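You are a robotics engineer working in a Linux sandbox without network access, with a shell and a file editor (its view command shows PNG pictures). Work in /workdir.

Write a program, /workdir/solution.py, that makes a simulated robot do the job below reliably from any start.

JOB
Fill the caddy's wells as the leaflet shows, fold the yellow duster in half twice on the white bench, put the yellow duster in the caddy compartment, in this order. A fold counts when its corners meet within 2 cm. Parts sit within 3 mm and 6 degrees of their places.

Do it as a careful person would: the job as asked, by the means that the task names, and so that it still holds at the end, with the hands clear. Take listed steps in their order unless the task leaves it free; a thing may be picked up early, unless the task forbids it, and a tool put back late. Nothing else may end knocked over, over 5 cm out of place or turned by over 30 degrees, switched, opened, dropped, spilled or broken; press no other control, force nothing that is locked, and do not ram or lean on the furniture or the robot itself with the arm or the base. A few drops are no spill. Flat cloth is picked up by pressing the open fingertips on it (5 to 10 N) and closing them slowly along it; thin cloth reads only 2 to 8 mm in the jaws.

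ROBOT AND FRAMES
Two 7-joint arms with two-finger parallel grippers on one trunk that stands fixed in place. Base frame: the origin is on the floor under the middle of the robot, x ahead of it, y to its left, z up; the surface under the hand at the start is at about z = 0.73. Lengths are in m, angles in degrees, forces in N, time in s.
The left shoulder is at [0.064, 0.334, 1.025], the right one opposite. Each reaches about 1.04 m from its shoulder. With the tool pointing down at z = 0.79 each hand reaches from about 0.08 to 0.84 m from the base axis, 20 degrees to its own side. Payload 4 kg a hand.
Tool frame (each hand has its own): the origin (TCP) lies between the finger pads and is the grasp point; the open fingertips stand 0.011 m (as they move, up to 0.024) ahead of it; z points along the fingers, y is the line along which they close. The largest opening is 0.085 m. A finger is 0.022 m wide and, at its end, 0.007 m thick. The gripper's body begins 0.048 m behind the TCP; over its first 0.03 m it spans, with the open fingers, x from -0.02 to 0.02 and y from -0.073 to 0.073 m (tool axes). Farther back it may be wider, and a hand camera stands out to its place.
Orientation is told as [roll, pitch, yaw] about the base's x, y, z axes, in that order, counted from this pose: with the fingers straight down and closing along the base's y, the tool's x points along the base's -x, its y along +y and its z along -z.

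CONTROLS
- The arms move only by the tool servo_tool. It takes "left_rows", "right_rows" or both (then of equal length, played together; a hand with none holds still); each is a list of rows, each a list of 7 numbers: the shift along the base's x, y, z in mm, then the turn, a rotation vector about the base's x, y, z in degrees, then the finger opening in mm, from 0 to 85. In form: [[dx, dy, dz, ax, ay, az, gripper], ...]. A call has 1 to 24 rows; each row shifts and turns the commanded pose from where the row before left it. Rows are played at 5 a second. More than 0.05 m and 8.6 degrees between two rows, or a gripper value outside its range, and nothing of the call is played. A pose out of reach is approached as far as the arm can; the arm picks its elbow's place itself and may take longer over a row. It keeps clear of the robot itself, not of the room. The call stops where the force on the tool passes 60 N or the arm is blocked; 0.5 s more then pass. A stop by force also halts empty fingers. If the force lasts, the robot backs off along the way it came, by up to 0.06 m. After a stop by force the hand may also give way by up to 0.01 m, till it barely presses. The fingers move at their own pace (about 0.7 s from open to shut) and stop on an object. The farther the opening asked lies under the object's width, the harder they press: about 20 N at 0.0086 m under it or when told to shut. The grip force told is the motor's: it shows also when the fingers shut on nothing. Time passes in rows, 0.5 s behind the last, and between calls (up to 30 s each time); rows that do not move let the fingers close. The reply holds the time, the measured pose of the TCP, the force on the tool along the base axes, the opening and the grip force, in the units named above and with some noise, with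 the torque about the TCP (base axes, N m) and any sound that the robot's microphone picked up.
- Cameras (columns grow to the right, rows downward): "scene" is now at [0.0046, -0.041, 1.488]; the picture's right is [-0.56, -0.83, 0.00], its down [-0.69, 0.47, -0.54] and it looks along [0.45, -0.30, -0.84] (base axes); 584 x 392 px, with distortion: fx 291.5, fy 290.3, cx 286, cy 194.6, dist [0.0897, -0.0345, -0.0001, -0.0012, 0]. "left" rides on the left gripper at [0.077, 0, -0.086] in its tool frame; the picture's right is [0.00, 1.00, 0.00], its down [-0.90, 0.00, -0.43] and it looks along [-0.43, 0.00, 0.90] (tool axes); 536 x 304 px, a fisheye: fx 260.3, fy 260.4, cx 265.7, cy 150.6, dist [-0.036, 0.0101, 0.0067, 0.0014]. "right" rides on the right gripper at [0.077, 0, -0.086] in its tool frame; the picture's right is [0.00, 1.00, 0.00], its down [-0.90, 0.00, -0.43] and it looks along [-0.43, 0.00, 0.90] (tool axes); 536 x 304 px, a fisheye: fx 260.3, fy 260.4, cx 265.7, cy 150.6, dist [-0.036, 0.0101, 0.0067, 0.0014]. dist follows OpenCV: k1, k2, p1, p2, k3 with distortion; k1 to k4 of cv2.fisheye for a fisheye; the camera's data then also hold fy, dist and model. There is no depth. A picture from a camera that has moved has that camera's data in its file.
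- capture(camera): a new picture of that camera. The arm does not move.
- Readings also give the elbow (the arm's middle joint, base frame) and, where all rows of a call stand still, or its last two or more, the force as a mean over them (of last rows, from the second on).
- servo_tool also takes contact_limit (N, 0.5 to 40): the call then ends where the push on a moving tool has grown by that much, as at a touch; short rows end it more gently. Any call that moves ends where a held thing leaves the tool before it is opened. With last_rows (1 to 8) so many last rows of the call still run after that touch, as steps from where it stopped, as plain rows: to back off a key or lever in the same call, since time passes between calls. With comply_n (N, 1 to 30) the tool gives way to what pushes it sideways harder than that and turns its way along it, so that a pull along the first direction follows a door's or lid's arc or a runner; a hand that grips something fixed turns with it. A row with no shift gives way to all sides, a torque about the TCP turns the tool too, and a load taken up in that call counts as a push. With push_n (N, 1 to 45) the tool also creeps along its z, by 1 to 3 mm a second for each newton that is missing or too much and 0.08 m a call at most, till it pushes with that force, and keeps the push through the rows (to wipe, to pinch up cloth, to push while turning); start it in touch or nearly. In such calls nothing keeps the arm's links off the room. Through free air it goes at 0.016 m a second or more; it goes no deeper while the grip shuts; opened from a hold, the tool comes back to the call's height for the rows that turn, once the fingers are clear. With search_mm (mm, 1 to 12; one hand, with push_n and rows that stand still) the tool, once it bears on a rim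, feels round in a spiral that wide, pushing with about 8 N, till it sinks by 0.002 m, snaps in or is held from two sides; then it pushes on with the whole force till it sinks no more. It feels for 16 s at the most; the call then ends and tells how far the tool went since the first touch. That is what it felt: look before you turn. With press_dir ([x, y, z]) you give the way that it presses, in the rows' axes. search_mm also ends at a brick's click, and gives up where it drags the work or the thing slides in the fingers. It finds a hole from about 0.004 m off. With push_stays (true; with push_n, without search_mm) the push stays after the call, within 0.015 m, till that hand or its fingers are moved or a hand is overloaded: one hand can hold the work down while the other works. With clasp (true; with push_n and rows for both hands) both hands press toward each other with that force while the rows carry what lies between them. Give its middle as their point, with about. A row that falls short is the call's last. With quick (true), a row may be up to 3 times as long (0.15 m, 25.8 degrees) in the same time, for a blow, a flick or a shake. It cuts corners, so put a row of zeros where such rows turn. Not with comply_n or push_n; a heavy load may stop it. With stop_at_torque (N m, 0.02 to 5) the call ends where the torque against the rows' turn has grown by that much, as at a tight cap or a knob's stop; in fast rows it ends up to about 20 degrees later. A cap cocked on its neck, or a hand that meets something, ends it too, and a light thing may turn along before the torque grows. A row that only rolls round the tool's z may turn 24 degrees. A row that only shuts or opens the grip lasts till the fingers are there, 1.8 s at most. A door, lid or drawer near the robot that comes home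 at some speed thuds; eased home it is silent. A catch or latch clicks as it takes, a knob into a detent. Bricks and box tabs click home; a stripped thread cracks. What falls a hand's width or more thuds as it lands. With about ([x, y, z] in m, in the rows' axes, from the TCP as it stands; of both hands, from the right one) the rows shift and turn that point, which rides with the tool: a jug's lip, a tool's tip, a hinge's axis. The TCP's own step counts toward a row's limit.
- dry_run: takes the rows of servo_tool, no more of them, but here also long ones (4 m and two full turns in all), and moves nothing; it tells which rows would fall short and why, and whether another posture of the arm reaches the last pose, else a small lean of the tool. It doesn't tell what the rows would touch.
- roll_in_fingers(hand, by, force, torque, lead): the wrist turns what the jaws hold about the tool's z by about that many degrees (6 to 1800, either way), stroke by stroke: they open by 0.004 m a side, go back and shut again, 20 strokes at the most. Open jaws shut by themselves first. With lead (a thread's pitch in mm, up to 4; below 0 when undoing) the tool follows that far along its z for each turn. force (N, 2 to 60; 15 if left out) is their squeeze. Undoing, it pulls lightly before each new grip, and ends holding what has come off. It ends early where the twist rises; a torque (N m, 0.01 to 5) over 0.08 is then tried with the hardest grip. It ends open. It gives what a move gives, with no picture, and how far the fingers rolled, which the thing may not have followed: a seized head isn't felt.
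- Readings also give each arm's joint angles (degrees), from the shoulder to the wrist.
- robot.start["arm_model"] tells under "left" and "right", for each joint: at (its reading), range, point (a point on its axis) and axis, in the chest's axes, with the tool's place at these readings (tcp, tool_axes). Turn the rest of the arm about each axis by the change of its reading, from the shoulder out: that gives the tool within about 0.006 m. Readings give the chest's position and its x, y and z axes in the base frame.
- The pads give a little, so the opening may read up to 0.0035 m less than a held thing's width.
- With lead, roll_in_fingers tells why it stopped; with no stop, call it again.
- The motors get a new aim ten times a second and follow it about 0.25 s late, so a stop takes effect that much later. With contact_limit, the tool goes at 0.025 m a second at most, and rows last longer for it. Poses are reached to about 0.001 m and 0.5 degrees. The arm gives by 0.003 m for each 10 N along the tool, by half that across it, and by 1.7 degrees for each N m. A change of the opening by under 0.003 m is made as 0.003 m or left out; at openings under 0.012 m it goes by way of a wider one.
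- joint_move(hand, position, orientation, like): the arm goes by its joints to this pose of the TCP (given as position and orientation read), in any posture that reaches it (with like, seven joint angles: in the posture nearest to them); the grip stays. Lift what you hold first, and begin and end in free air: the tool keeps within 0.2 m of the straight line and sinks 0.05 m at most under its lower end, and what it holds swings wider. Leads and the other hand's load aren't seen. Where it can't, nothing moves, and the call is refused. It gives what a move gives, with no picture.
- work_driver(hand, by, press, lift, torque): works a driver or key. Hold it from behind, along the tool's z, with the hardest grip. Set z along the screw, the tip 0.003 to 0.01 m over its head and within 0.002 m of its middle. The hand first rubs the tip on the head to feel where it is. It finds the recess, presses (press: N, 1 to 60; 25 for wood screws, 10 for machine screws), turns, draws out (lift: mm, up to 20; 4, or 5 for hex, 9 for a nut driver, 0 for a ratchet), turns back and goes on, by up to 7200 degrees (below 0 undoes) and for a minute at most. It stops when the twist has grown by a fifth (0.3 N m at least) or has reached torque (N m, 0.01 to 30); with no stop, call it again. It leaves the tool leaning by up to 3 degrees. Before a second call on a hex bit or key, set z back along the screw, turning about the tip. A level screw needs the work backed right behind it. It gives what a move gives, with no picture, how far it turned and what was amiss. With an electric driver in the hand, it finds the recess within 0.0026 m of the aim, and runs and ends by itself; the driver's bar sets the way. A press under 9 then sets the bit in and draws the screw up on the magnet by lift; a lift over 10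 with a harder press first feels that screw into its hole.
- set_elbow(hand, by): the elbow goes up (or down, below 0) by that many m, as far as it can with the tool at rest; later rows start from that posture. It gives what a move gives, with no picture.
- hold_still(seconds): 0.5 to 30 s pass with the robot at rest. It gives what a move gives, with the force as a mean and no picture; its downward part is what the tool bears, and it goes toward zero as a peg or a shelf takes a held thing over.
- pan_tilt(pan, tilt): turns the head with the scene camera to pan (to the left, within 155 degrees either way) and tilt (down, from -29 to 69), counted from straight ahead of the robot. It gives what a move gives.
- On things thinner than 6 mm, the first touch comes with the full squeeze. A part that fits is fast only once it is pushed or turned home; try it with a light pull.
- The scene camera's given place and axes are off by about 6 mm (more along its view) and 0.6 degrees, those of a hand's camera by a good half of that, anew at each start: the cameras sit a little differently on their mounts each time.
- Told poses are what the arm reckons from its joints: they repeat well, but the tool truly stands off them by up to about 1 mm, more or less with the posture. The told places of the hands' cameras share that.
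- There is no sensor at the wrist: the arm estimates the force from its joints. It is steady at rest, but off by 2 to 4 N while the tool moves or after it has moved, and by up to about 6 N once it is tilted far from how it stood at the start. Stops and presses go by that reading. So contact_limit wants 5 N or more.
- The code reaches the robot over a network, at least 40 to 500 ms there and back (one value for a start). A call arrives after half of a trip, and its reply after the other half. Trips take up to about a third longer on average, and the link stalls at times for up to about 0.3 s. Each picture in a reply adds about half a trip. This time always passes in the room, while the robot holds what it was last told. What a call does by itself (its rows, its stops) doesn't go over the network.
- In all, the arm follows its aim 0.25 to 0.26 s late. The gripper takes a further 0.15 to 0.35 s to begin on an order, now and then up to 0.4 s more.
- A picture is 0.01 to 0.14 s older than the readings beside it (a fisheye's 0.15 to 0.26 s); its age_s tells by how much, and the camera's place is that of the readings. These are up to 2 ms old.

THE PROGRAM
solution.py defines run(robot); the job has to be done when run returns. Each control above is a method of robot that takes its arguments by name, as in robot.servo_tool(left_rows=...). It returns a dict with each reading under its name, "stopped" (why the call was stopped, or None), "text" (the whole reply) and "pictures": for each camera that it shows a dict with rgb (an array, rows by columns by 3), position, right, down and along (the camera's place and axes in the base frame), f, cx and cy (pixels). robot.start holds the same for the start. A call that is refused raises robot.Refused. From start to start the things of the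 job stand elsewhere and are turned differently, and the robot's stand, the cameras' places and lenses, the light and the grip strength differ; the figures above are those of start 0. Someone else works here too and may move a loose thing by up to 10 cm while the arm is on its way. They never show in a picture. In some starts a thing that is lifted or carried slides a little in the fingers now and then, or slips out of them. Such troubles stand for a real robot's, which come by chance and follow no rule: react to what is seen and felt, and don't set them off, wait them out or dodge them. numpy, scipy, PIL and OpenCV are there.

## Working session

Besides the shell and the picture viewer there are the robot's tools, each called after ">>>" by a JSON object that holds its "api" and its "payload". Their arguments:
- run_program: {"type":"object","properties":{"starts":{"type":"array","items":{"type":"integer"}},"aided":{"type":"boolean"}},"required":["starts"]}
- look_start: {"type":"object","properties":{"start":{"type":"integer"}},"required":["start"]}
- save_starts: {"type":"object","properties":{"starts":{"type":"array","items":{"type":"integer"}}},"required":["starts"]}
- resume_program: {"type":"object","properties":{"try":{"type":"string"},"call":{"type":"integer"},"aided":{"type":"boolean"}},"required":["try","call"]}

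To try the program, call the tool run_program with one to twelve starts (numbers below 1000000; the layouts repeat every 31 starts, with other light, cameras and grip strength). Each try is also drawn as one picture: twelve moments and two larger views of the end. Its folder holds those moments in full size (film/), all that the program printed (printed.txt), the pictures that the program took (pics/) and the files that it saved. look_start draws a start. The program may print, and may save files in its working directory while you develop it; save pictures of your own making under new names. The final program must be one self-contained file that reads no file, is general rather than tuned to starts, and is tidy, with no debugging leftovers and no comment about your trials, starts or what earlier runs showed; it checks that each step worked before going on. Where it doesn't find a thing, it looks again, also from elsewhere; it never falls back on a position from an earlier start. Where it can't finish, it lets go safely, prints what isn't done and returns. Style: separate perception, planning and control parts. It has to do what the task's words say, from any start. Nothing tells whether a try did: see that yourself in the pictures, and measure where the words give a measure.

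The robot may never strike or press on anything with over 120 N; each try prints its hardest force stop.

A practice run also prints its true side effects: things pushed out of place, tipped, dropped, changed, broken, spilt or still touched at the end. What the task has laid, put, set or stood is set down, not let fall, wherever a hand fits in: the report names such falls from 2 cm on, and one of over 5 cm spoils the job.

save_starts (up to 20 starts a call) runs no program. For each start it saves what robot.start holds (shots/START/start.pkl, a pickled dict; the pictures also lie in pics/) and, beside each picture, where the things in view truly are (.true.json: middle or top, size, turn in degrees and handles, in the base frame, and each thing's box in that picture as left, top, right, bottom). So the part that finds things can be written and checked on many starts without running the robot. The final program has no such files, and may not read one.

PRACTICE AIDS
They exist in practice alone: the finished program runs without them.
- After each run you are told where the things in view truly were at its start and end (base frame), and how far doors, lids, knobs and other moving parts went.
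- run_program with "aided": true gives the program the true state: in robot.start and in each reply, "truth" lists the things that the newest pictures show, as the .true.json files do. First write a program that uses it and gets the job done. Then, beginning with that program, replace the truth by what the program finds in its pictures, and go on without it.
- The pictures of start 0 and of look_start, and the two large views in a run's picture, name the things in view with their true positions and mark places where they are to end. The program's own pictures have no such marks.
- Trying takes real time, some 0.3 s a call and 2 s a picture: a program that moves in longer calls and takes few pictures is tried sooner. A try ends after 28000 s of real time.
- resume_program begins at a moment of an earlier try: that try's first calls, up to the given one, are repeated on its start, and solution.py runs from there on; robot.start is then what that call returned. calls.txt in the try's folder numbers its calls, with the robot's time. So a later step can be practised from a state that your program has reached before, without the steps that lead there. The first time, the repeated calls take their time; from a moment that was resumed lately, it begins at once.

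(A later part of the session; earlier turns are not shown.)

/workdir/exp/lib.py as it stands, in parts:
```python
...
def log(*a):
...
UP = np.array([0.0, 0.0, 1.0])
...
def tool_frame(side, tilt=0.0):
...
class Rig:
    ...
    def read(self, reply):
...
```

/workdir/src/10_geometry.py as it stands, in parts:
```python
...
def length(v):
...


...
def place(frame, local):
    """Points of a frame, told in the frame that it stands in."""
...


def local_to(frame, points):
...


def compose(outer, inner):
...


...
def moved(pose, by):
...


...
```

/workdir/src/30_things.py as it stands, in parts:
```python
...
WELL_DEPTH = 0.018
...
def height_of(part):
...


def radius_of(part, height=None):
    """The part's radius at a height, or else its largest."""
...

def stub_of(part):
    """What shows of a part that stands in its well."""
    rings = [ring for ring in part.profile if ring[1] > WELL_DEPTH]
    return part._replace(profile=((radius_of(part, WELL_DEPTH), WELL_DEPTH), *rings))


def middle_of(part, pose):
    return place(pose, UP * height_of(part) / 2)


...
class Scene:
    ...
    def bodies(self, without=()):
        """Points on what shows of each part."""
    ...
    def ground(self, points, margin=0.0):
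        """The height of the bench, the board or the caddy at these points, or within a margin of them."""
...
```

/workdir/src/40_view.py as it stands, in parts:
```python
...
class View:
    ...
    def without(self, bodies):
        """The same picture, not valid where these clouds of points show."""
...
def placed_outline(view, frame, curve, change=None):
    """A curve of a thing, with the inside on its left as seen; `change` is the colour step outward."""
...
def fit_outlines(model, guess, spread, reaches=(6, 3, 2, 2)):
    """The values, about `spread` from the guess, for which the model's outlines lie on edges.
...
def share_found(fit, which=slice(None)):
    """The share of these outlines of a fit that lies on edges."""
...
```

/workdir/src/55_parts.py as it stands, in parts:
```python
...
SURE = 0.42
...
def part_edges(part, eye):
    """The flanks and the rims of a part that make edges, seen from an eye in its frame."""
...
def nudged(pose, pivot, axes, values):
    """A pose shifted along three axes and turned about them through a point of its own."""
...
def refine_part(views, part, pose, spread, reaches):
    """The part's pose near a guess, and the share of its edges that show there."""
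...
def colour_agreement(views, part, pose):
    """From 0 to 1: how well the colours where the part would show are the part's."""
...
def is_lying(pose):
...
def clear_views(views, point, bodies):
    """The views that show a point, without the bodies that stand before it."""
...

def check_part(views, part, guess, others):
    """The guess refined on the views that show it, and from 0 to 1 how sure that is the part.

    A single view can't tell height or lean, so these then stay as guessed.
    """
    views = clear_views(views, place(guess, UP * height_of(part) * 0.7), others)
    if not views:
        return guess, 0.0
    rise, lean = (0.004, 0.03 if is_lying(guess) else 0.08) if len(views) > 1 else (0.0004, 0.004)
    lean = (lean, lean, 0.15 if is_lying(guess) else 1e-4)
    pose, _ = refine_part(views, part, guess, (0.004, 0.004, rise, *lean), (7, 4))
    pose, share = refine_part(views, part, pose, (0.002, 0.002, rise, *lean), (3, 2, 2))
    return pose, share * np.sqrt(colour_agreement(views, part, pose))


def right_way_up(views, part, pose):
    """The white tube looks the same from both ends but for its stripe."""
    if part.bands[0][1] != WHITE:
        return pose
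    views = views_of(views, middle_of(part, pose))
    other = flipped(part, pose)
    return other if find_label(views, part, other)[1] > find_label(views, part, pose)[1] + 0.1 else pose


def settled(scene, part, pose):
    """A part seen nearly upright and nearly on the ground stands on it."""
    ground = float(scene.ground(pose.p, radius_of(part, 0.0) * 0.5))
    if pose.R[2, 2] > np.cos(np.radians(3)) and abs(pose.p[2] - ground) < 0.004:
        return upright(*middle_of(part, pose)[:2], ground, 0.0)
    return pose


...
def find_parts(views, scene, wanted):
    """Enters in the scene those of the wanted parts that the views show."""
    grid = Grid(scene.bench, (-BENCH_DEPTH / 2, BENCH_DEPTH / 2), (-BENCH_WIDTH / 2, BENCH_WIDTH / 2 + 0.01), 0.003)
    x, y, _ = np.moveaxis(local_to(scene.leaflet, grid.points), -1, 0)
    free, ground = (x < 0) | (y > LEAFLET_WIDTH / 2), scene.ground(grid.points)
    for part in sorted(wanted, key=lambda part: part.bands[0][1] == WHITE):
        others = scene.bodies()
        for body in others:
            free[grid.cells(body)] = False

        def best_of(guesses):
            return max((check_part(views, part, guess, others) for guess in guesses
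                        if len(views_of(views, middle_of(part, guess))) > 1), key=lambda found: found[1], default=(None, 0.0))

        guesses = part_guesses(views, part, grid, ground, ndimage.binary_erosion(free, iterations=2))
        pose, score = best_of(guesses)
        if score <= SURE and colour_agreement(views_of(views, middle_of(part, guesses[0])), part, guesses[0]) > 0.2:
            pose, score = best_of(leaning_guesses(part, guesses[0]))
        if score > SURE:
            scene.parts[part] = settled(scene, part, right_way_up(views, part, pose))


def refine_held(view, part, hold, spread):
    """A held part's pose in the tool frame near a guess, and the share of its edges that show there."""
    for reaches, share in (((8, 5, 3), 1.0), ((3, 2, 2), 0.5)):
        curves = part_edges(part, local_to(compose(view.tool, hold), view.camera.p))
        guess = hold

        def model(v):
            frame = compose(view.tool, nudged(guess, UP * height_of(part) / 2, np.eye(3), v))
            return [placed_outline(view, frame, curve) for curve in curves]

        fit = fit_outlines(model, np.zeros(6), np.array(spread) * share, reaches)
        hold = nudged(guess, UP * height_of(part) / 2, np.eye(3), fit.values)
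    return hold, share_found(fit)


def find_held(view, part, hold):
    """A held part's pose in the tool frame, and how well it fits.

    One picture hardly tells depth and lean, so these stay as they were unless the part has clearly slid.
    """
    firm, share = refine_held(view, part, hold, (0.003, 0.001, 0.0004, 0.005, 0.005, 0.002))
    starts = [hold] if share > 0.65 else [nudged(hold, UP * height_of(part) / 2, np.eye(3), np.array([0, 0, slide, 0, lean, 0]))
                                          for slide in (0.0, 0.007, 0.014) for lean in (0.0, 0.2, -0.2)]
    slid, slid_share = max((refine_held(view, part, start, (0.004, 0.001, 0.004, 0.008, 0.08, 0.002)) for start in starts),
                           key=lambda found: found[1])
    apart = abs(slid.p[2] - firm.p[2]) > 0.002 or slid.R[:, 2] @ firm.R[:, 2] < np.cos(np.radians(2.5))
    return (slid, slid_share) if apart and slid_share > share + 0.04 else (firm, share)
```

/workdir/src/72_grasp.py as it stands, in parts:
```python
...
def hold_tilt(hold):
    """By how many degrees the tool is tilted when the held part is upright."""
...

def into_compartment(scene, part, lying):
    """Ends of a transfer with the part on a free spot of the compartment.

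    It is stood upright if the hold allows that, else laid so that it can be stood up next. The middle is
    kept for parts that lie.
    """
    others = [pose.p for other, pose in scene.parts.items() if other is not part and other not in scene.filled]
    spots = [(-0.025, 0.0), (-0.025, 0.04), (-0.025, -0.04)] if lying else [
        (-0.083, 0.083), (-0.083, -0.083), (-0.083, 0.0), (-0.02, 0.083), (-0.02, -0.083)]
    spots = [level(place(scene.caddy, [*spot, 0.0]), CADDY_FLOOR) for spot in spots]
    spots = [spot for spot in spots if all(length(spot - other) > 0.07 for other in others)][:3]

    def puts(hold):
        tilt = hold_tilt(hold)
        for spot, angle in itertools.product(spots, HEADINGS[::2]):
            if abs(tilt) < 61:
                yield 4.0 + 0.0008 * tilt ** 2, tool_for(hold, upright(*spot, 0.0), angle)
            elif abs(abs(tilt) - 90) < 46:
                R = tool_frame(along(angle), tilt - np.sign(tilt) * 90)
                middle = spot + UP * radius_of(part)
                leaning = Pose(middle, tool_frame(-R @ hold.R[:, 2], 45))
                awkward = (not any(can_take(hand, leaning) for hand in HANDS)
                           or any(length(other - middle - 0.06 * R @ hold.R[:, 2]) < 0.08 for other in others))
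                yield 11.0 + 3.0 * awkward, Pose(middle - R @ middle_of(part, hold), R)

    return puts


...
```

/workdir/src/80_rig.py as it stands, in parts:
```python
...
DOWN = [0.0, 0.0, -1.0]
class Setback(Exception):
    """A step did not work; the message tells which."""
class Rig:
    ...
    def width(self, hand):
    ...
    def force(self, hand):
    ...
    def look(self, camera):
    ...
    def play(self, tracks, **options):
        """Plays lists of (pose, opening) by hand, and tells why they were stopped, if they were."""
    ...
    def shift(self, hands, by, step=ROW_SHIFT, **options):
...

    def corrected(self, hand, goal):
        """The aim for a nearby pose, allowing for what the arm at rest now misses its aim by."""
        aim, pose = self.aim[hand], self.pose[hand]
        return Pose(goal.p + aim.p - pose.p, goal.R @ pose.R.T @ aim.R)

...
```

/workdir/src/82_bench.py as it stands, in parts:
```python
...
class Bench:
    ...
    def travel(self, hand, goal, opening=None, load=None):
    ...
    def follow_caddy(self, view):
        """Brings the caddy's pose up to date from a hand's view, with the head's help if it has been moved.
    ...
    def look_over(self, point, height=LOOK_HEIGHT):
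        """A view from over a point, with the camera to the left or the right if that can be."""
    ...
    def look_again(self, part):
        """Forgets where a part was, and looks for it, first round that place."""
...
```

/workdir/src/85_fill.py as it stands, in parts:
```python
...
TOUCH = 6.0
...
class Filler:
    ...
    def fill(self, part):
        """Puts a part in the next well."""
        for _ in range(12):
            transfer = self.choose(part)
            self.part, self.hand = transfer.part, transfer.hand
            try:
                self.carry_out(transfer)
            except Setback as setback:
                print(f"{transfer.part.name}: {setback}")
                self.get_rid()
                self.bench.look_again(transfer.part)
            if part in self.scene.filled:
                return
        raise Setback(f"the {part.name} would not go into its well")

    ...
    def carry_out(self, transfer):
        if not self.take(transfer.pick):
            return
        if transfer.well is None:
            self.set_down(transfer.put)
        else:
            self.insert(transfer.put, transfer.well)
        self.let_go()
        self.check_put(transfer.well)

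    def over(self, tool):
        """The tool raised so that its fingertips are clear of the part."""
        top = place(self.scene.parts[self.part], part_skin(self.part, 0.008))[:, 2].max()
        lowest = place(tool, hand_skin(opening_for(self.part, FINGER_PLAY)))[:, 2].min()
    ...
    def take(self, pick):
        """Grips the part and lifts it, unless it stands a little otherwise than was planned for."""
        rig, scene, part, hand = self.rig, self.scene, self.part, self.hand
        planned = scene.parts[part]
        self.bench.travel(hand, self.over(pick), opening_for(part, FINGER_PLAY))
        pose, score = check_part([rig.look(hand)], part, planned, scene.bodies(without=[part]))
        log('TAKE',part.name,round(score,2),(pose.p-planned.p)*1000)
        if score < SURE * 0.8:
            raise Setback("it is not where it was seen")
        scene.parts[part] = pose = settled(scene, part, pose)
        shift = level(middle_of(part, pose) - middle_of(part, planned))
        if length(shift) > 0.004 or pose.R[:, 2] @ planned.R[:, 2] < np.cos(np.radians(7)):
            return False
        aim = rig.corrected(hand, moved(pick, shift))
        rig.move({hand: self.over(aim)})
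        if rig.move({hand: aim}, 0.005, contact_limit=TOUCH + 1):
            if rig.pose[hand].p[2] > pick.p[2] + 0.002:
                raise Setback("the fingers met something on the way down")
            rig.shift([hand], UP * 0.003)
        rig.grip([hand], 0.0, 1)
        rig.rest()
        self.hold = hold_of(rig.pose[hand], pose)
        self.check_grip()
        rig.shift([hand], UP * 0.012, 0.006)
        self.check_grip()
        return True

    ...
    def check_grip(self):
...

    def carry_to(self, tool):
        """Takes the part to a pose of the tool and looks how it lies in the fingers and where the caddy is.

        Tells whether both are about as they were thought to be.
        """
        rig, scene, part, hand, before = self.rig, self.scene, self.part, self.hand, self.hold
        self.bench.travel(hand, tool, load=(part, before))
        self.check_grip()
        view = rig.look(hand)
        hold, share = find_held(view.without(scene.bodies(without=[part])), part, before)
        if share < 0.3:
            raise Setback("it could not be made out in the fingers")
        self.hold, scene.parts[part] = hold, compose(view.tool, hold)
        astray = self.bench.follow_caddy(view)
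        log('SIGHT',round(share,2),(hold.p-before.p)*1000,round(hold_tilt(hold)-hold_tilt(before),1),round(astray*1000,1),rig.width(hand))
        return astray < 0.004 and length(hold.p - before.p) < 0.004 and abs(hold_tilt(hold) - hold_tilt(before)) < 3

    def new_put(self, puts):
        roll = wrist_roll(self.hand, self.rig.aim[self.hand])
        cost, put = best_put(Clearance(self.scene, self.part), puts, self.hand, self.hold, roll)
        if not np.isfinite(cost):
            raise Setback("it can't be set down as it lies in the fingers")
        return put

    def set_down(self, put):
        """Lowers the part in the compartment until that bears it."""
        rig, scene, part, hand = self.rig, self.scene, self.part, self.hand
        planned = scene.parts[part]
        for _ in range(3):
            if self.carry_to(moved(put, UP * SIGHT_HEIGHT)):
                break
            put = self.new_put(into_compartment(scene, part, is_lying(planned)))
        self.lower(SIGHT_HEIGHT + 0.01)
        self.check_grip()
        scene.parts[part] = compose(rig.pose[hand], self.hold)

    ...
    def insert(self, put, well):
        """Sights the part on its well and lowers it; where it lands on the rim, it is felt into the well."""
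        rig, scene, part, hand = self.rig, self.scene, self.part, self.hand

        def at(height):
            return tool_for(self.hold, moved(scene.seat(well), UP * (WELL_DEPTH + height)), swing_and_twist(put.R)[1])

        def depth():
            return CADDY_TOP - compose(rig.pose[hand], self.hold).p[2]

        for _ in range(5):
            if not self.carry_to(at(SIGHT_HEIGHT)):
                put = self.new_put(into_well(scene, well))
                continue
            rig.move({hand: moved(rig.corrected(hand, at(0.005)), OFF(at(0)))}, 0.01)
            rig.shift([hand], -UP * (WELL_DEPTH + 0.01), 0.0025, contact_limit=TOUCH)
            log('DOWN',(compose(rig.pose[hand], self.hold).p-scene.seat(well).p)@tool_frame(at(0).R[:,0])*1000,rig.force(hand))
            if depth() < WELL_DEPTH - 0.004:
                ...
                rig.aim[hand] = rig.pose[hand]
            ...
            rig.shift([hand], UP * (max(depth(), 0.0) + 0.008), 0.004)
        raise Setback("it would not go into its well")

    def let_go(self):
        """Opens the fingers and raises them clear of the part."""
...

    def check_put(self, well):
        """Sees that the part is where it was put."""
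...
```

```bash
cd /workdir && cat > tmp/sub.py <<'E'
def sub(f,a,b,n=1):
    f='/workdir/src/'+f if '/' not in f else f
    s=open(f).read(); assert a in s,(f,a[:70]); open(f,'w').write(s.replace(a,b) if n==0 else s.replace(a,b,n))
def between(f,a,b,new):
    f='/workdir/src/'+f if '/' not in f else f
    s=open(f).read(); i=s.index(a); j=len(s) if b is None else s.index(b,i); open(f,'w').write(s[:i]+new+s[j:])
E
PYTHONPATH=tmp python3 - <<'P'
from sub import *
between('30_things.py','def stub_of','def middle_of','''def stub_of(part, depth=WELL_DEPTH):
    """What shows of a part that stands this deep in a well."""
    return part._replace(profile=((radius_of(part, depth), depth), *(ring for ring in part.profile if ring[1] > depth)))


''')
f='55_parts.py'
between(f,'def check_part','def right_way_up','''def check_part(views, scene, part, guess):
    """The guess refined on the views that show it, and from 0 to 1 how sure that is the part.

    A single view can't tell height or lean, so these then stay as guessed.
    """
    views = clear_views(views, place(guess, UP * height_of(part) * 0.7), scene.bodies(without=[part]))
    if not views:
        return guess, 0.0
    sunk = float(scene.ground(guess.p) - guess.p[2])
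    shape = stub_of(part, min(sunk, WELL_DEPTH)) if sunk > 0.003 and guess.R[2, 2] > 0.8 else part
    rise, lean = (0.004, 0.03 if is_lying(guess) else 0.08) if len(views) > 1 else (0.0004, 0.004)
    lean = (lean, lean, 0.15 if is_lying(guess) else 1e-4)
    pose, _ = refine_part(views, shape, guess, (0.004, 0.004, rise, *lean), (7, 4))
    pose, share = refine_part(views, shape, pose, (0.002, 0.002, rise, *lean), (3, 2, 2))
    return pose, share * np.sqrt(colour_agreement(views, shape, pose))


def is_seated(views, scene, part, well):
    """Whether the part stands upright in this well, right down on its floor."""
    seat = scene.seat(well)
    views = clear_views(views, place(seat, UP * height_of(part)), scene.bodies(without=[part]))
    if not views:
        return False
    pose, share = refine_part(views, stub_of(part), seat, (0.0004, 0.0004, 0.004, 0.02, 0.02, 1e-4), (7, 4, 3, 2))
    log('SEATED',part.name,round(share,2),round((pose.p[2]-seat.p[2])*1000,1),round(colour_agreement(views, stub_of(part), pose),2))
    return share > 0.45 and abs(pose.p[2] - seat.p[2]) < 0.003 and colour_agreement(views, stub_of(part), pose) > 0.2


''')
sub(f,"np.cos(np.radians(3)) and abs","np.cos(np.radians(8)) and abs")
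sub(f,'''        others = scene.bodies()
        for body in others:
''','''        for body in scene.bodies():
''')
sub(f,"check_part(views, part, guess, others) for guess","check_part(views, scene, part, guess) for guess")
sub(f,'''        pose, score = best_of(guesses)
''','''        pose, score = best_of(guesses + [moved(scene.seat(len(scene.filled)), UP * height) for height in (0.0, 0.008)])
''')
between(f,'def refine_held',None,'''def refine_held(view, part, hold, spread):
    """A held part's pose in the tool frame near a guess, and from 0 to 1 how well it fits."""
    for reaches, share in (((8, 5, 3), 1.0), ((3, 2, 2), 0.5)):
        curves = part_edges(part, local_to(compose(view.tool, hold), view.camera.p))
        guess = hold

        def model(v):
            frame = compose(view.tool, nudged(guess, UP * height_of(part) / 2, np.eye(3), v))
            return [placed_outline(view, frame, curve) for curve in curves]

        fit = fit_outlines(model, np.zeros(6), np.array(spread) * share, reaches)
        hold = nudged(guess, UP * height_of(part) / 2, np.eye(3), fit.values)
    return hold, share_found(fit) * colour_agreement([view], part, compose(view.tool, hold)) ** 0.25


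def find_held(view, part, hold):
    """A held part's pose in the tool frame, and how well it fits.

    One picture hardly tells depth and lean, so these stay as they were unless the part has clearly slid.
    """
    firm, share = refine_held(view, part, hold, (0.003, 0.001, 0.0004, 0.005, 0.005, 0.002))
    starts = [nudged(hold, UP * height_of(part) / 2, np.eye(3), np.array([0, 0, slide, 0, lean, 0]))
              for slide in (0.0, 0.007, 0.014) for lean in (0.0, 0.2, -0.2)]
    slid, slid_share = max((refine_held(view, part, start, (0.004, 0.001, 0.004, 0.008, 0.08, 0.002)) for start in starts),
                           key=lambda found: found[1])
    apart = abs(slid.p[2] - firm.p[2]) > 0.002 or slid.R[:, 2] @ firm.R[:, 2] < np.cos(np.radians(2.5))
    return (slid, slid_share) if apart and slid_share > share + 0.08 else (firm, share)
''')
f='85_fill.py'
sub(f,'''                self.bench.look_again(transfer.part)
''','''                self.bench.look_again(transfer.part)
                if length(self.scene.parts[part].p - self.scene.seat(len(self.scene.filled)).p) < 0.006:
                    self.confirm(part, self.bench.look_over(self.scene.parts[part].p, 0.86))
''')
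sub(f,'''        self.let_go()
        self.check_put(transfer.well)
''','''        self.let_go()
        if transfer.well is None:
            self.check_put()
        elif not self.confirm(self.part, self.rig.look(self.hand)):
            raise Setback("it does not sit in its well")
''')
sub(f,"check_part([rig.look(hand)], part, planned, scene.bodies(without=[part]))","check_part([rig.look(hand)], scene, part, planned)")
between(f,'    def carry_to','    def new_put','''    def carry_to(self, tool):
        """Takes the part to a pose of the tool and looks how it lies in the fingers and where the caddy is.

        Tells whether both are about as they were thought to be.
        """
        rig, scene, part, hand, before = self.rig, self.scene, self.part, self.hand, self.hold
        self.bench.travel(hand, tool, load=(part, before))
        self.check_grip()
        view = rig.look(hand)
        hold, share = find_held(view.without(scene.bodies(without=[part])), part, before)
        if share < 0.28:
            raise Setback("it could not be made out in the fingers")
        self.hold, scene.parts[part] = hold, compose(view.tool, hold)
        astray = self.bench.follow_caddy(view) if view.camera.R[2, 2] < -0.6 else 0.0
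        log('SIGHT',round(share,2),(hold.p-before.p)*1000,round(hold_tilt(hold)-hold_tilt(before),1),round(astray*1000,1),rig.width(hand))
        return astray < 0.005 and length(hold.p - before.p) < 0.006 and abs(hold_tilt(hold) - hold_tilt(before)) < 7

''')
sub(f,'''        planned = scene.parts[part]
        for _ in range(3):''','''        lying = is_lying(scene.parts[part])
        for _ in range(3):''')
sub(f,"into_compartment(scene, part, is_lying(planned))","into_compartment(scene, part, lying)")
between(f,'            rig.shift([hand], -UP * (WELL_DEPTH + 0.01)','        raise Setback("it would not go into its well")\n\n    def let_go','''            rig.shift([hand], -UP * (WELL_DEPTH + 0.01), 0.0025, contact_limit=TOUCH + 1)
            log('DOWN',(compose(rig.pose[hand], self.hold).p-scene.seat(well).p)@tool_frame(at(0).R[:,0])*1000,rig.force(hand))
            for feeling in ({}, {"search_mm": 2.5}):
                if depth() < WELL_DEPTH - 0.003 and (depth() < WELL_DEPTH / 2 or not feeling):
                    rig.press([hand], 8, rows=8, **feeling)
                    log('FELT',feeling,(compose(rig.pose[hand], self.hold).p-scene.seat(well).p)@tool_frame(at(0).R[:,0])*1000,rig.force(hand))
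            self.check_grip()
            if depth() >= WELL_DEPTH / 2:
                rig.shift([hand], UP * 0.001)
                scene.parts[part] = scene.seat(well)
                return
            rig.shift([hand], UP * (max(depth(), 0.0) + 0.008), 0.004)
''')
between(f,'    def check_put',None,'''    def check_put(self):
        """Sees that the part is where it was put in the compartment."""
        scene, part = self.scene, self.part
        views = [self.rig.look(self.hand), self.bench.look_over(middle_of(part, scene.parts[part]))]
        pose, score = check_part(views, scene, part, scene.parts[part])
        log('PUT',part.name,round(score,2),(pose.p-scene.parts[part].p)*1000)
        if score < SURE * 0.8:
            raise Setback("it is not where it was put")
        scene.parts[part] = settled(scene, part, pose)

    def confirm(self, part, view):
        """Counts the part as done if the view shows it seated in the next well."""
        scene, well = self.scene, len(self.scene.filled)
        self.bench.follow_caddy(view)
        if is_seated([view], scene, part, well):
            scene.filled.append(part)
            scene.parts[part] = scene.seat(well)
        return part in scene.filled
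''')
sub('80_rig.py','''    def corrected(''','''    def press(self, hands, force, rows=2, **options):
        """Creeps straight down until the tools push with this force, and goes on from where they end."""
        self.play({hand: [(self.aim[hand], self.opening[hand])] * rows for hand in hands}, push_n=force, press_dir=DOWN, **options)
        self.aim.update({hand: self.pose[hand] for hand in hands})

    def corrected(''')
P
grep -n "push_n" exp/lib.py exp/e19.py | cut -c1-220; cat exp/lib.py
```

```text
exp/lib.py:85:            if not stopped and "push_n" not in options and self.astray(tracks):
exp/lib.py:137:    rig.grip(hands, grips[hands[0]].width, 6, push_n=force, press_dir=[0, 0, -1])
import os, time
from collections import namedtuple
import cv2
import numpy as np
from scipy.spatial.transform import Rotation

START=int(os.getcwd().split('start')[-1].split('_')[0]) if 'start' in os.getcwd() else 0
LOG=open('log.txt','w')
def log(*a):
    with np.printoptions(precision=3,suppress=True,linewidth=200): print(*a,file=LOG,flush=True)
def truth(o): return {t['name']:t for t in o.get('truth',[])}

HANDS = ("left", "right")
UP = np.array([0.0, 0.0, 1.0])
SHOULDER = {"left": np.array([0.06, 0.33, 1.025]), "right": np.array([0.06, -0.33, 1.025])}
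WRIST_BACK = 0.31
STRETCH = (0.28, 0.703)
Pose = namedtuple("Pose", "p R")
def unit(v):
    v = np.asarray(v, float); return v / np.linalg.norm(v)
def flat(v): return np.array([v[0], v[1], 0.0])
def wrap(a): return (a + np.pi) % (2 * np.pi) - np.pi
def turn(v): return Rotation.from_rotvec(v).as_matrix()
def turn_vector(R): return Rotation.from_matrix(R).as_rotvec()
def heading(v): return np.arctan2(v[1], v[0])
def along(a): return np.array([np.cos(a), np.sin(a), 0.0])
def tool_frame(side, tilt=0.0):
    x = unit(flat(side)); y = np.cross(-UP, x); t = np.radians(tilt)
    return np.column_stack([x * np.cos(t) + UP * np.sin(t), y, x * np.sin(t) - UP * np.cos(t)])
def swing_twist(R):
    axis = np.cross(-UP, R[:, 2]); size = np.linalg.norm(axis)
    swing = axis / size * np.arctan2(size, -R[2, 2]) if size > 1e-9 else axis
    return swing, heading(turn(-swing) @ R[:, 0])
def fingertip(w): return np.sqrt(0.0575**2 - (w / 2 - 0.0057)**2) - 0.033
def wrist(hand, pose): return pose.p - WRIST_BACK * pose.R[:, 2] - SHOULDER[hand]
def in_reach(hand, pose): return STRETCH[0] <= np.linalg.norm(wrist(hand, pose)) <= STRETCH[1]
def wrist_roll(hand, pose): return wrap(swing_twist(pose.R)[1] - heading(wrist(hand, pose)))
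def within_reach(hand, point, R, local):
    """The pose that puts a tool point on a world point, leaning no more than the reach asks."""
    pose = Pose(point - R @ local, R)
    arm = wrist(hand, pose)
    axis = unit(np.cross(-R[:, 2], -arm)) * (1 if np.linalg.norm(arm) > STRETCH[1] else -1)
    for lean in np.radians(np.arange(0, 60, 0.5)):
        Q = turn(axis * lean) @ R
        pose = Pose(point - Q @ local, Q)
        if in_reach(hand, pose): break
    return pose
def hand_points(w):
    P = []
    for sx in (-1, 1):
        for sy in (-1, 1):
            t = fingertip(w)
            P += [(0.011*sx, (w/2+0.007)*sy, t), (0.011*sx, (w/2+0.013)*sy, t-0.012), (0.014*sx, (w/2+0.028)*sy, t-0.045),
                  (0.02*sx, (0.055+w*0.21)*sy, -0.048), (0.02*sx, (0.055+w*0.21)*sy, -0.085), (0.038*sx, 0.043*sy, -0.09), (0.04*sx, 0.04*sy, -0.15), (0.04*sx, 0.04*sy, -0.35)]
        P += [(0.105, 0.025*sx, -0.075), (0.06, 0.025*sx, -0.06), (0.105, 0.025*sx, -0.125)]
    return np.array(P)

class Rig:
    def __init__(self, robot):
        self.robot = robot
        self.read(robot.start)
        self.aim = dict(self.pose)
        self.opening = {h: min(0.085, self.width(h)) if self.width(h) > 0.012 else 0.0 for h in HANDS}
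    def read(self, reply):
        self.reply = reply
        self.pose = {h: Pose(np.array(reply[h + "_position"]),
                             Rotation.from_euler("xyz", reply[h + "_orientation"], degrees=True).as_matrix() @ np.diag([-1.0, 1, -1])) for h in HANDS}
    def width(self, h): return self.reply[h + "_gripper_width"]
    def say(s, t, ns=HANDS):
        for n in ns: log(t,n,'t',s.reply['time'],'p',s.pose[n].p,'err',(s.pose[n].p-s.aim[n].p)*1000,'w',s.width(n),'gf',s.reply[n+'_gripper_force'],'f',s.reply[n+'_ft_force'],'tq',s.reply[n+'_torque'],'q',np.round(s.reply[n+'_joint angles']).astype(int))
    def wait(self, seconds): self.read(self.robot.hold_still(seconds=seconds))
    def rows(self, hand, track):
        rows, last = [], self.aim[hand]
        for pose, opening in track:
            rows.append([*((pose.p - last.p) * 1000).tolist(), *np.degrees(turn_vector(pose.R @ last.R.T)).tolist(), float(opening * 1000)])
            last = pose
        return rows
    def play(self, tracks, **options):
        count = len(next(iter(tracks.values())))
        for first in range(0, count, 24):
            part = {h: track[first:first + 24] for h, track in tracks.items()}
            self.read(self.robot.servo_tool(**{h + "_rows": self.rows(h, t) for h, t in part.items()}, **options))
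            for h, t in part.items(): self.aim[h], self.opening[h] = t[-1]
            stopped = self.reply["stopped"]
            if not stopped and "push_n" not in options and self.astray(tracks):
                self.wait(0.5)
                if self.astray(tracks): stopped = "fell short"; self.say('SHORT', tracks)
            if stopped:
                log('stopped', stopped[:120]); self.aim.update({h: self.pose[h] for h in tracks})
                return stopped
    def astray(self, hands): return any(np.linalg.norm(self.pose[h].p - self.aim[h].p) > 0.009 for h in hands)
    def between(self, hand, goal):
        start = self.aim[hand]
        (s0, t0), (s1, t1) = swing_twist(start.R), swing_twist(goal.R)
        joint = np.radians(self.reply[hand + "_joint angles"][6]) * (-1 if hand == "left" else 1)
        roll = joint + wrap(wrist_roll(hand, start) - joint)
        twist = wrist_roll(hand, goal) - roll + wrap(heading(wrist(hand, goal)) - heading(wrist(hand, start)))
        if abs(wrap(twist)) < 0.4: twist = wrap(twist)
        at = lambda u: Pose(start.p + (goal.p - start.p) * u, turn(s0 + (s1 - s0) * u) @ tool_frame(along(t0 + twist * u)))
        return at, np.linalg.norm(goal.p - start.p), np.degrees(np.hypot(np.linalg.norm(s1 - s0), twist))
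    def move(self, goals, step=0.04, opening=None, **options):
        ways = {h: self.between(h, g) for h, g in goals.items()}
        count = int(max(max(d / step, a / 7.5) for _, d, a in ways.values())) + 1
        shares = [*(np.arange(1, count + 1) / count), 1.0]
        return self.play({h: [(at(u), self.opening[h] if opening is None else opening) for u in shares] for h, (at, _, _) in ways.items()}, **options)
    def shift(self, hands, by, **k): return self.move({h: Pose(self.aim[h].p + by, self.aim[h].R) for h in hands}, **k)
    def grip(self, hands, opening, rows=3, **options): return self.play({h: [(self.aim[h], opening)] * rows for h in hands}, **options)
    def settle(self, hands):
        self.wait(0.5); self.aim.update({h: self.pose[h] for h in hands})

Pinch = namedtuple("Pinch", "anchor inward R width step pin")
def pinch_pose(g, w, lift=0.0):
    R = turn(np.cross(g.inward, UP) * np.arctan(g.step / (w + 0.007))) @ g.R
    edge = -0.011 * np.sign(g.R[2, 0]) if abs(g.R[2, 0]) > 0.03 else 0.0
    return Pose(g.anchor + UP * lift - R @ [edge, g.pin * np.sign(R[:, 1] @ g.inward) * w / 2, fingertip(w)], R)
def plan_pinch(hand, anchor, inward, width, step=0.0, prefer=None, tilt0=0, pin=1):
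    """prefer: side toward which the wrist should lean by tilt0"""
    best = None
    for sign in (1, -1):
        side = np.cross(UP, inward) * sign
        want = -tilt0 * np.sign(side @ prefer) if prefer is not None else 0
        for tilt in np.arange(-35, 51, 1.0):
            g = Pinch(anchor, inward, tool_frame(side, tilt), width, step, pin); pose = pinch_pose(g, width)
            roll = abs(np.degrees(wrist_roll(hand, pose)))
            if in_reach(hand, pose) and roll < 150:
                cost = abs(tilt - want) + roll * 0.1
                if best is None or cost < best[0]: best = cost, g, tilt
    log('pinch', hand, best and best[2])
    return best[1]
def pinch(rig, grips, force=6, last=0.012):
    hands = list(grips)
    rig.move({h: pinch_pose(g, g.width, 0.05) for h, g in grips.items()}, opening=grips[hands[0]].width)
    rig.settle(hands)
    rig.move({h: pinch_pose(g, g.width, 0.004) for h, g in grips.items()}, step=0.012)
    rig.settle(hands)
    rig.move({h: pinch_pose(g, g.width, 0.003) for h, g in grips.items()})
    rig.grip(hands, grips[hands[0]].width, 6, push_n=force, press_dir=[0, 0, -1])
    sink = {}
    for h, g in grips.items():
        sink[h] = rig.pose[h].p[2] - pinch_pose(g, g.width).p[2] - 0.0003 * force
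        rig.aim[h] = pinch_pose(g, g.width, sink[h])
    rig.say('pressed', hands); log('sink', sink)
    w0 = grips[hands[0]].width
    widths = np.linspace(w0, last, int(round((w0 - last) / 0.007)) + 1)
    for a, b in zip(widths, widths[1:]):
        rig.play({h: [(pinch_pose(g, b, sink[h]), a), (pinch_pose(g, b, sink[h]), b)] for h, g in grips.items()})
    rig.say('gathered', hands)
    free = {h: Pose(pinch_pose(g, last, sink[h] + 0.0003 * force + 0.001).p + g.pin * g.inward * last / 2, pinch_pose(g, last).R) for h, g in grips.items()}
    if rig.play({h: [(free[h], last), (free[h], 0.0), (free[h], 0.0)] for h in hands}): rig.play({h: [(free[h], 0.0), (free[h], 0.0)] for h in hands})
    for _ in range(5):
        before = [rig.width(h) for h in hands]; rig.wait(1.0)
        if np.allclose(before, [rig.width(h) for h in hands], atol=0.0003): break
    rig.say('firm', hands)
    return {h: (rig.aim[h].R.T @ (g.anchor - rig.aim[h].p), rig.aim[h].R) for h, g in grips.items()}
def carry(rig, holds, way, step=0.012, floor=0.734):
    """way: list of {hand: (point, turn vector)}; the first is where the hands are"""
    tracks = {h: [] for h in holds}
    for a, b in zip(way, way[1:]):
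        count = int(max(max(np.linalg.norm(b[h][0] - a[h][0]) / step, np.degrees(np.linalg.norm(b[h][1] - a[h][1])) / 4) for h in holds)) + 1
        for u in np.arange(1, count + 1) / count:
            for h, (local, R) in holds.items():
                pose = within_reach(h, a[h][0] + (b[h][0] - a[h][0]) * u, turn(a[h][1] + (b[h][1] - a[h][1]) * u) @ R, local)
                low = (hand_points(0.02)[[i for i in range(38) if hand_points(0.02)[i][2]<0]] @ pose.R[2]).min() + pose.p[2]
                tracks[h].append((Pose(pose.p + UP * max(0, floor - low), pose.R), 0.0))
    return rig.play(tracks)
def lean_of(R, d): return np.arctan2(-R[:, 2] @ d, -R[2, 2])
def fold_way(grips, holds, targets, d, lean, low=0.012, arch=0.75):
    way = []
    for s, z, l in [(0, 0, 0), (0.05, 0.25, 0), (0.25, 0.8, 0.25), (0.5, 1, 0.6), (0.75, 0.72, 0.9), (0.92, 0.32, 1), (1, 0, 1)]:
        way.append({})
        for h, g in grips.items():
            span = targets[h] - g.anchor
            way[-1][h] = (g.anchor + span * s + UP * (z * arch * np.linalg.norm(span) / 2 + low * s), np.cross(UP, d) * (np.radians(lean) - lean_of(holds[h][1], d)) * l)
    return way
def ridge_way(grips, steps):
    """steps: (middle point, height, turn about the vertical, lean vector)"""
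    m = np.mean([g.anchor for g in grips.values()], axis=0); way = []
    for xy, z, a, lean in steps:
        xy = m if xy is None else xy
        way.append({h: (np.r_[xy[:2], m[2] + z] + turn(UP * a) @ (g.anchor - m + unit(g.anchor - m) * (0.002 if z > 0 else 0)),
                        turn_vector(turn(np.cross(UP, lean)) @ turn(UP * a))) for h, g in grips.items()})
    return way
def unpinch(T, grips, sink=-0.002):
    T.move({h: pinch_pose(g, 0.0, sink) for h, g in grips.items()})
    T.play({h: [(pinch_pose(g, x, sink), x) for x in np.linspace(0.008, min(0.085, g.width + 0.012), 12)] for h, g in grips.items()})
    T.shift(list(grips), UP * 0.04)
def fold_one(T, L, c, w=0.036, F=6):
    Z = np.zeros(3)
    for n in range(3):
        c[:, 2] = 0.731
        pl, pr = (c[0] + c[3]) / 2, (c[1] + c[2]) / 2; e = unit(pr - pl); d = np.cross(UP, e)
        grips = {'left': Pinch(pl + e * 0.016, d, tool_frame(e, 8), w, 0, 0), 'right': Pinch(pr - e * 0.016, d, tool_frame(e, 10), w, 0, 0)}
        if n == 0: T.move({h: pinch_pose(g, w, 0.17) for h, g in grips.items()})
        H = pinch(T, grips, F); c1 = L.rel('pinched', 'right', False)
        fl = np.array([abs((c1[k] - grips[h].anchor) @ d) * 1000 for h, k in (('left', 0), ('left', 3), ('right', 1), ('right', 2))])
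        log('REL flanks', fl.round())
        if abs(fl[::2] - fl[1::2]).max() < 9: break
        unpinch(T, grips); c = L.rel('un', 'right', False)
    a = wrap(heading(-L.lf) - heading(e)); y = -0.18
    carry(T, H, ridge_way(grips, [(None, 0, 0, Z), (None, 0.02, 0, Z)]), step=0.004)
    carry(T, H, ridge_way(grips, [(None, 0.02, 0, Z), (None, 0.10, 0, Z), (L.B(-0.335, y), 0.10, a, Z), (L.B(-0.335, y), 0.05, a, Z), (L.B(-0.26, y), 0.04, a, Z), (L.B(-0.19, y), 0.015, a, Z), (L.B(-0.155, y), 0.006, a, Z)]))
    T.grip(HANDS, 0.022); T.shift(HANDS, L.fw * 0.02 + UP * 0.004, step=0.008); T.shift(HANDS, UP * 0.1, step=0.02)
    T.move({'left': Pose(np.array([0.36, 0.42, 1.0]), tool_frame(along(-0.5)))})
    return L.rel('fold1', 'right')
class Lab:
    def __init__(s, robot):
        s.r = robot; s.tr = truth(robot.start); b = s.tr['white bench']; s.o = np.array(b['top'])
        s.fw = along(np.radians(b['yaw'] + 90)); s.lf = np.cross(UP, s.fw)
    def B(s, x, y): return s.o + s.fw * x + s.lf * y
    def rel(s, tag, cam='left', show=True):
        d = truth(s.r.capture(camera=cam)).get('yellow duster')
        if not d: log('REL', tag, 'not seen'); return
        c0 = np.array(d['own_corners']); c = (c0 - s.o) @ np.array([s.fw, s.lf, UP]).T * 1000; D = np.linalg.norm(c[:, None] - c[None], axis=2)
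        log('REL' if show else 'rel', tag, ' '.join('(%d %d %d)' % tuple(np.round(x)) for x in c), 'max', round(D.max()), 'top', round(d['top_z'] * 1000 - 730)); return c0
def run(robot):
    try: run2(robot)
    except Exception as x:
        import traceback; log('EXC', traceback.format_exc()[-400:].replace('\n', ' | '))
```

```bash
cd /workdir && cat exp/e17.py exp/e19.py; python3 tmp/lay2.py | cut -c1-170
```

```text
def run2(robot):
    T=Rig(robot); L=Lab(robot); c=np.array(L.tr['yellow duster']['own_corners']); Z=np.zeros(3)
    i=START//31
    sg,G,ins,lean,F,low=[(1,0.034,0.06,30,8,0.012),(1,0.034,0.06,0,8,0.012),(1,0.048,0.06,30,8,0.015),(-1,0.034,0.06,15,8,0.012),(1,0.034,0.05,30,12,0.02),(-1,0.036,0.07,0,12,0.008)][i%6]
    log('variant',sg,G,ins,lean,F,low)
    c=fold_one(T,L,c); h='right'
    ends=[[1,2],[0,3]][::sg]
    far,near=c[ends[0]].mean(0),c[ends[1]].mean(0); far[2]=near[2]=0.732; d=unit(near-far); e=np.cross(UP,d); e*=np.sign(e@-L.fw); K=far-e*0.119+d*0.002; w=G+0.014
    grips={h:plan_pinch(h,K+e*ins+d*G,d,w,0.002)}
    T.move({h:pinch_pose(grips[h],w,0.10)})
    hands=list(grips); m=np.mean([g.anchor for g in grips.values()],0)
    H=pinch(T,grips,F); L.rel('pinched2',h); log('REL w',[(round(T.width(h)*1000,1),round(T.reply[h+'_gripper_force'])) for h in hands])
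    span=(near-m)@d-G; tg={h:g.anchor+d*span for h,g in grips.items()}
    way=fold_way(grips,H,tg,d,lean,low=low,arch=0.9)
    carry(T,H,way[:5]); c1=L.rel('over',h)
    sh=flat(c1[ends[1]].mean(0)-near); way=[way[4]]+[{h:(p+sh,r) for h,(p,r) in x.items()} for x in way[5:]]
    carry(T,H,way,step=0.008); L.rel('down2',h)
    T.grip(hands,0.02); L.rel('open',h)
    T.shift(hands,d*0.03+UP*0.012,step=0.008); T.shift(hands,UP*0.08,step=0.02); c=L.rel('fold2',h)
def stroke(T,h,p,d,side,z=0.007,back=0.045,ahead=0.008):
    at=lambda s,z:within_reach(h,flat(p+d*s)+UP*(0.73+z),tool_frame(side),np.array([0,0,0.0245]))
    T.move({h:at(-back,0.04)},opening=0.0); T.move({h:at(-back,z+0.003)},step=0.012); T.move({h:at(-back+0.015,z)},step=0.006); T.move({h:at(ahead,z)},step=0.006); T.move({h:at(ahead,0.04)},step=0.015)
def run2(robot):
    T=Rig(robot); L=Lab(robot); c=np.array(L.tr['yellow duster']['own_corners']); Z=np.zeros(3)
    i=START//31
    sa,sb,F,G3=[(0.0004,0.001,8,0.035),(0.001,0.0015,8,0.045),(0.0015,0.0004,8,0.055),(0.001,0.0004,16,0.035),(0.0015,0.001,16,0.045),(0.0004,0.0015,16,0.028)][i%6]; G=0.034
    log('variant',sa,sb,F,G3)
    c=fold_one(T,L,c); h='right'
    for sg,step in ((-1,sa),(1,sb),(1,0.002)):
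        ends=[[1,2],[0,3]][::sg]
        far,near=c[ends[0]].mean(0),c[ends[1]].mean(0); far[2]=near[2]=0.732; d=unit(near-far); e=np.cross(UP,d); e*=np.sign(e@-L.fw); K=far-e*0.119+d*0.002; w=G+0.014
        grips={h:plan_pinch(h,K+e*0.06+d*G,d,w,step)}
        T.move({h:pinch_pose(grips[h],w,0.08)})
        H=pinch(T,grips,F); c1=L.rel('pinched2',h,False); log('REL w',sg,step,round(T.width(h)*1000,1),round(T.reply[h+'_gripper_force']),'other end moved',((c1-c)[ends[1]]@d*1000).round(),'own',((c1-c)[ends[0]]@d*1000).round())
        if sg==1 and T.width(h)>0.0032: break
        T.shift([h],UP*0.003); T.grip([h],0.02); T.shift([h],-d*0.03+UP*0.005,step=0.008); T.shift([h],UP*0.04); stroke(T,h,K+e*0.06,-d,L.fw,z=0.005,back=0.05); c=L.rel('un',h)
    hands=list(grips); m=np.mean([g.anchor for g in grips.values()],0)
    span=(near-m)@d-G; tg={h:g.anchor+d*span for h,g in grips.items()}
    way=fold_way(grips,H,tg,d,15,low=0.012,arch=0.9)
    carry(T,H,way[:5]); c1=L.rel('over',h,False)
    sh=flat(c1[ends[1]].mean(0)-near); way=[way[4]]+[{h:(p+sh,r) for h,(p,r) in x.items()} for x in way[5:]]
    carry(T,H,way,step=0.008)
    T.grip(hands,0.02)
    T.shift(hands,d*0.03+UP*0.012,step=0.008); T.shift(hands,UP*0.04,step=0.02); c=L.rel('fold2',h)
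    m=c[[0,3]].mean(0)
    for s in (0.06,0.018): stroke(T,h,m-e*s,d,L.fw)
    c=L.rel('stroked',h)
    K=c[[0,3]].mean(0)-e*0.06-d*0.122; K[2]=0.734
    g=plan_pinch(h,K+d*G3,d,G3+0.018,0.003); grips={h:g}
    T.move({h:pinch_pose(g,g.width,0.06)}); robot.capture(camera=h)
    H=pinch(T,grips,8); L.rel('pinched3',h); log('REL w3',round(T.width(h)*1000,1),round(T.reply[h+'_gripper_force']))
    cc=L.tr['caddy compartment']; o=np.array(cc['top']); v=along(np.radians(cc['yaw'])); v*=np.sign(v@-d); a=wrap(heading(v)-heading(-d))
    carry(T,H,[{h:(g.anchor,Z)},{h:(g.anchor+UP*0.02,Z)}],step=0.004)
    P=lambda s,z,l=0:{h:(flat(o+v*s)+UP*z,turn_vector(turn(np.cross(UP,v)*l)@turn(UP*a)))}
    carry(T,H,[{h:(g.anchor+UP*0.02,Z)},{h:(g.anchor+UP*0.13+d*0.05,Z)},P(0.1,0.90),P(-0.16,0.90),P(-0.16,0.845)]); L.rel('hang3',h); robot.capture(camera='scene')
    carry(T,H,[P(-0.16,0.845),P(-0.10,0.83),P(-0.02,0.79,0.15),P(0.035,0.757,0.25)]); L.rel('down3',h)
    T.grip([h],0.025); T.shift([h],v*0.02+UP*0.008,step=0.008); T.shift([h],UP*0.10,step=0.02); L.rel('end',h)
0 A 189,30/0 | -95,180/0 | -138,180/0 | -71,-181/-6 | -48,346 | 169,311 | -59,25 | 59,334 | 108,328
1 A 189,30/0 | -112,179/2 | -145,90/178 | -78,-127/-1 | 44,1T2 | -86,281 | 145,344 | 24,329 | -143,284
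2 B 190,30/0 | -94,180/0 | -137,180/0 | -78,-126/-1 | 16,98 | 57,3T2 | -45,332 | 146,323 | -4,13
3 B 189,30/0 | -95,180/0 | -138,180/0 | -78,-127/-1 | 173,288 | 16,13 | 76,337 | 53,91 | 38,214
4 B 190,30/0 | -99,211/-2 | -142,213/-2 | -88,-200/-13 | 42,295 | 167,276 | -143,27 | 37,109 | 8,198
5 B 189,30/0 | -103,194/-1 | -146,88/97 | -78,-127/-1 | -90,319 | 52,73 | -12,320 | 136,327 | -100,257
6 B 190,30/0 | -94,180/0 | -168,197/-94 | -107,-168/4 | 37,228 | 39,1T90 | -17,6 | 117,315 | 207,319
7 B 189,30/0 | -98,206/1 | -141,204/1 | -78,-127/-1 | 44,-33T1 | 30,36 | 13,314 | 35,151 | 148,300
8 B 190,30/0 | -109,148/2 | -151,147/2 | -107,-151/-1 | 25,252 | 43,26 | 23,137 | 81,323 | 23,337
9 A 189,30/0 | -95,180/0 | -138,180/0 | -63,-166/0 | 134,297 | 47,134 | 51,23 | -7,24 | 50,361
10 B 188,30/0 | -95,180/0 | -142,149/-178 | -127,-187/-2 | 38,191 | 54,-2 | 43,343 | 59,250 | 144,328
11 B 189,30/0 | -93,173/-2 | -136,174/-2 | -78,-127/-1 | 32,179 | 37,269 | 122,328 | -8,-8 | 56,-2
12 A 189,30/0 | -95,180/0 | -136,221/4 | -79,-194/2 | 43,1 | -100,54 | 61,281 | 29,125 | 198,321
13 B 189,30/0 | -95,181/0 | -153,175/8 | -88,-161/-7 | 41,141 | 63,23 | 37,288 | 109,342 | 166,279
14 B - | -95,181/0 | -138,180/0 | -84,-149/0 | 54,185 | 12,21 | 55,284 | 137,293 | -16,361
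15 A 189,30/0 | -95,180/0 | -138,180/0 | -78,-127/-1 | 108,308 | 27,146 | 32,349 | -28,15 | -43,339
16 B - | -94,180/0 | -170,173/-4 | -131,-176/2 | 59,245 | 59,54 | 9,306 | 106,298T90 | 6,163
17 A 189,30/0 | -94,167/3 | -137,165/3 | -78,-126/-1 | 121,299 | 38,170 | -5,-11 | 32,90 | 35,276
18 B 190,30/0 | -115,186/-1 | -158,187/-1 | -78,-126/-1 | 43,1T2 | 8,126 | 172,295 | 95,300 | 18,286
19 B - | -95,180/0 | -151,101/-168 | -78,-127/-1 | 105,339 | 45,125 | -36,302 | 99,286 | 64,-35
20 B 189,30/0 | -104,209/2 | -147,206/2 | -78,-127/-1 | 116,321 | 34,141 | 28,41T90 | 1,20 | 28,205
21 B 180,35/0 | -107,189/0 | -150,190/0 | -78,-126/-1 | 37,244 | 37,89 | 16,150 | 13,-28T1 | 34,27
22 B 173,40/0 | -107,166/1 | -150,165/1 | -77,-185/-3 | 24,216 | -24,-6 | 23,277 | 107,324 | 40,45
23 B 190,30/0 | -94,180/0 | -137,180/0 | -78,-126/-1 | 25,255 | 18,73 | 14,4T2 | 148,281 | -40,341
24 B 190,30/0 | -94,180/0 | -136,211/-94 | -78,-190/4 | 153,298 | 47,25 | 37,288 | -28,52 | 37,172
25 A 189,30/0 | - | -138,180/0 | -124,-115/8 | 47,157 | 176,287 | 37,288 | 117,305 | 59,2
26 B 189,30/0 | -94,180/0 | -138,180/0 | -107,-168/-6 | 27,274 | 11,9T90 | -164,338 | -49,26 | 106,321
27 A 189,30/0 | -95,180/0 | -138,180/0 | -78,-126/-1 | 40,328T17 | 19,211 | 144,296 | 35,93 | 49,-8T4
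28 B 190,30/0 | -114,204/-1 | -158,174/-90 | -78,-127/-1 | 21,225 | 18,152 | 20,311 | 95,275 | -6,16
29 B 184,33/1 | -104,175/1 | -147,174/1 | -83,-197/-7 | 23,207 | 29,69 | 49,305 | -30,340 | 25,7
30 A - | -95,180/0 | -138,180/0 | -78,-127/-1 | 62,298 | 39,-20 | -61,333 | 57,170 | -2,346
```

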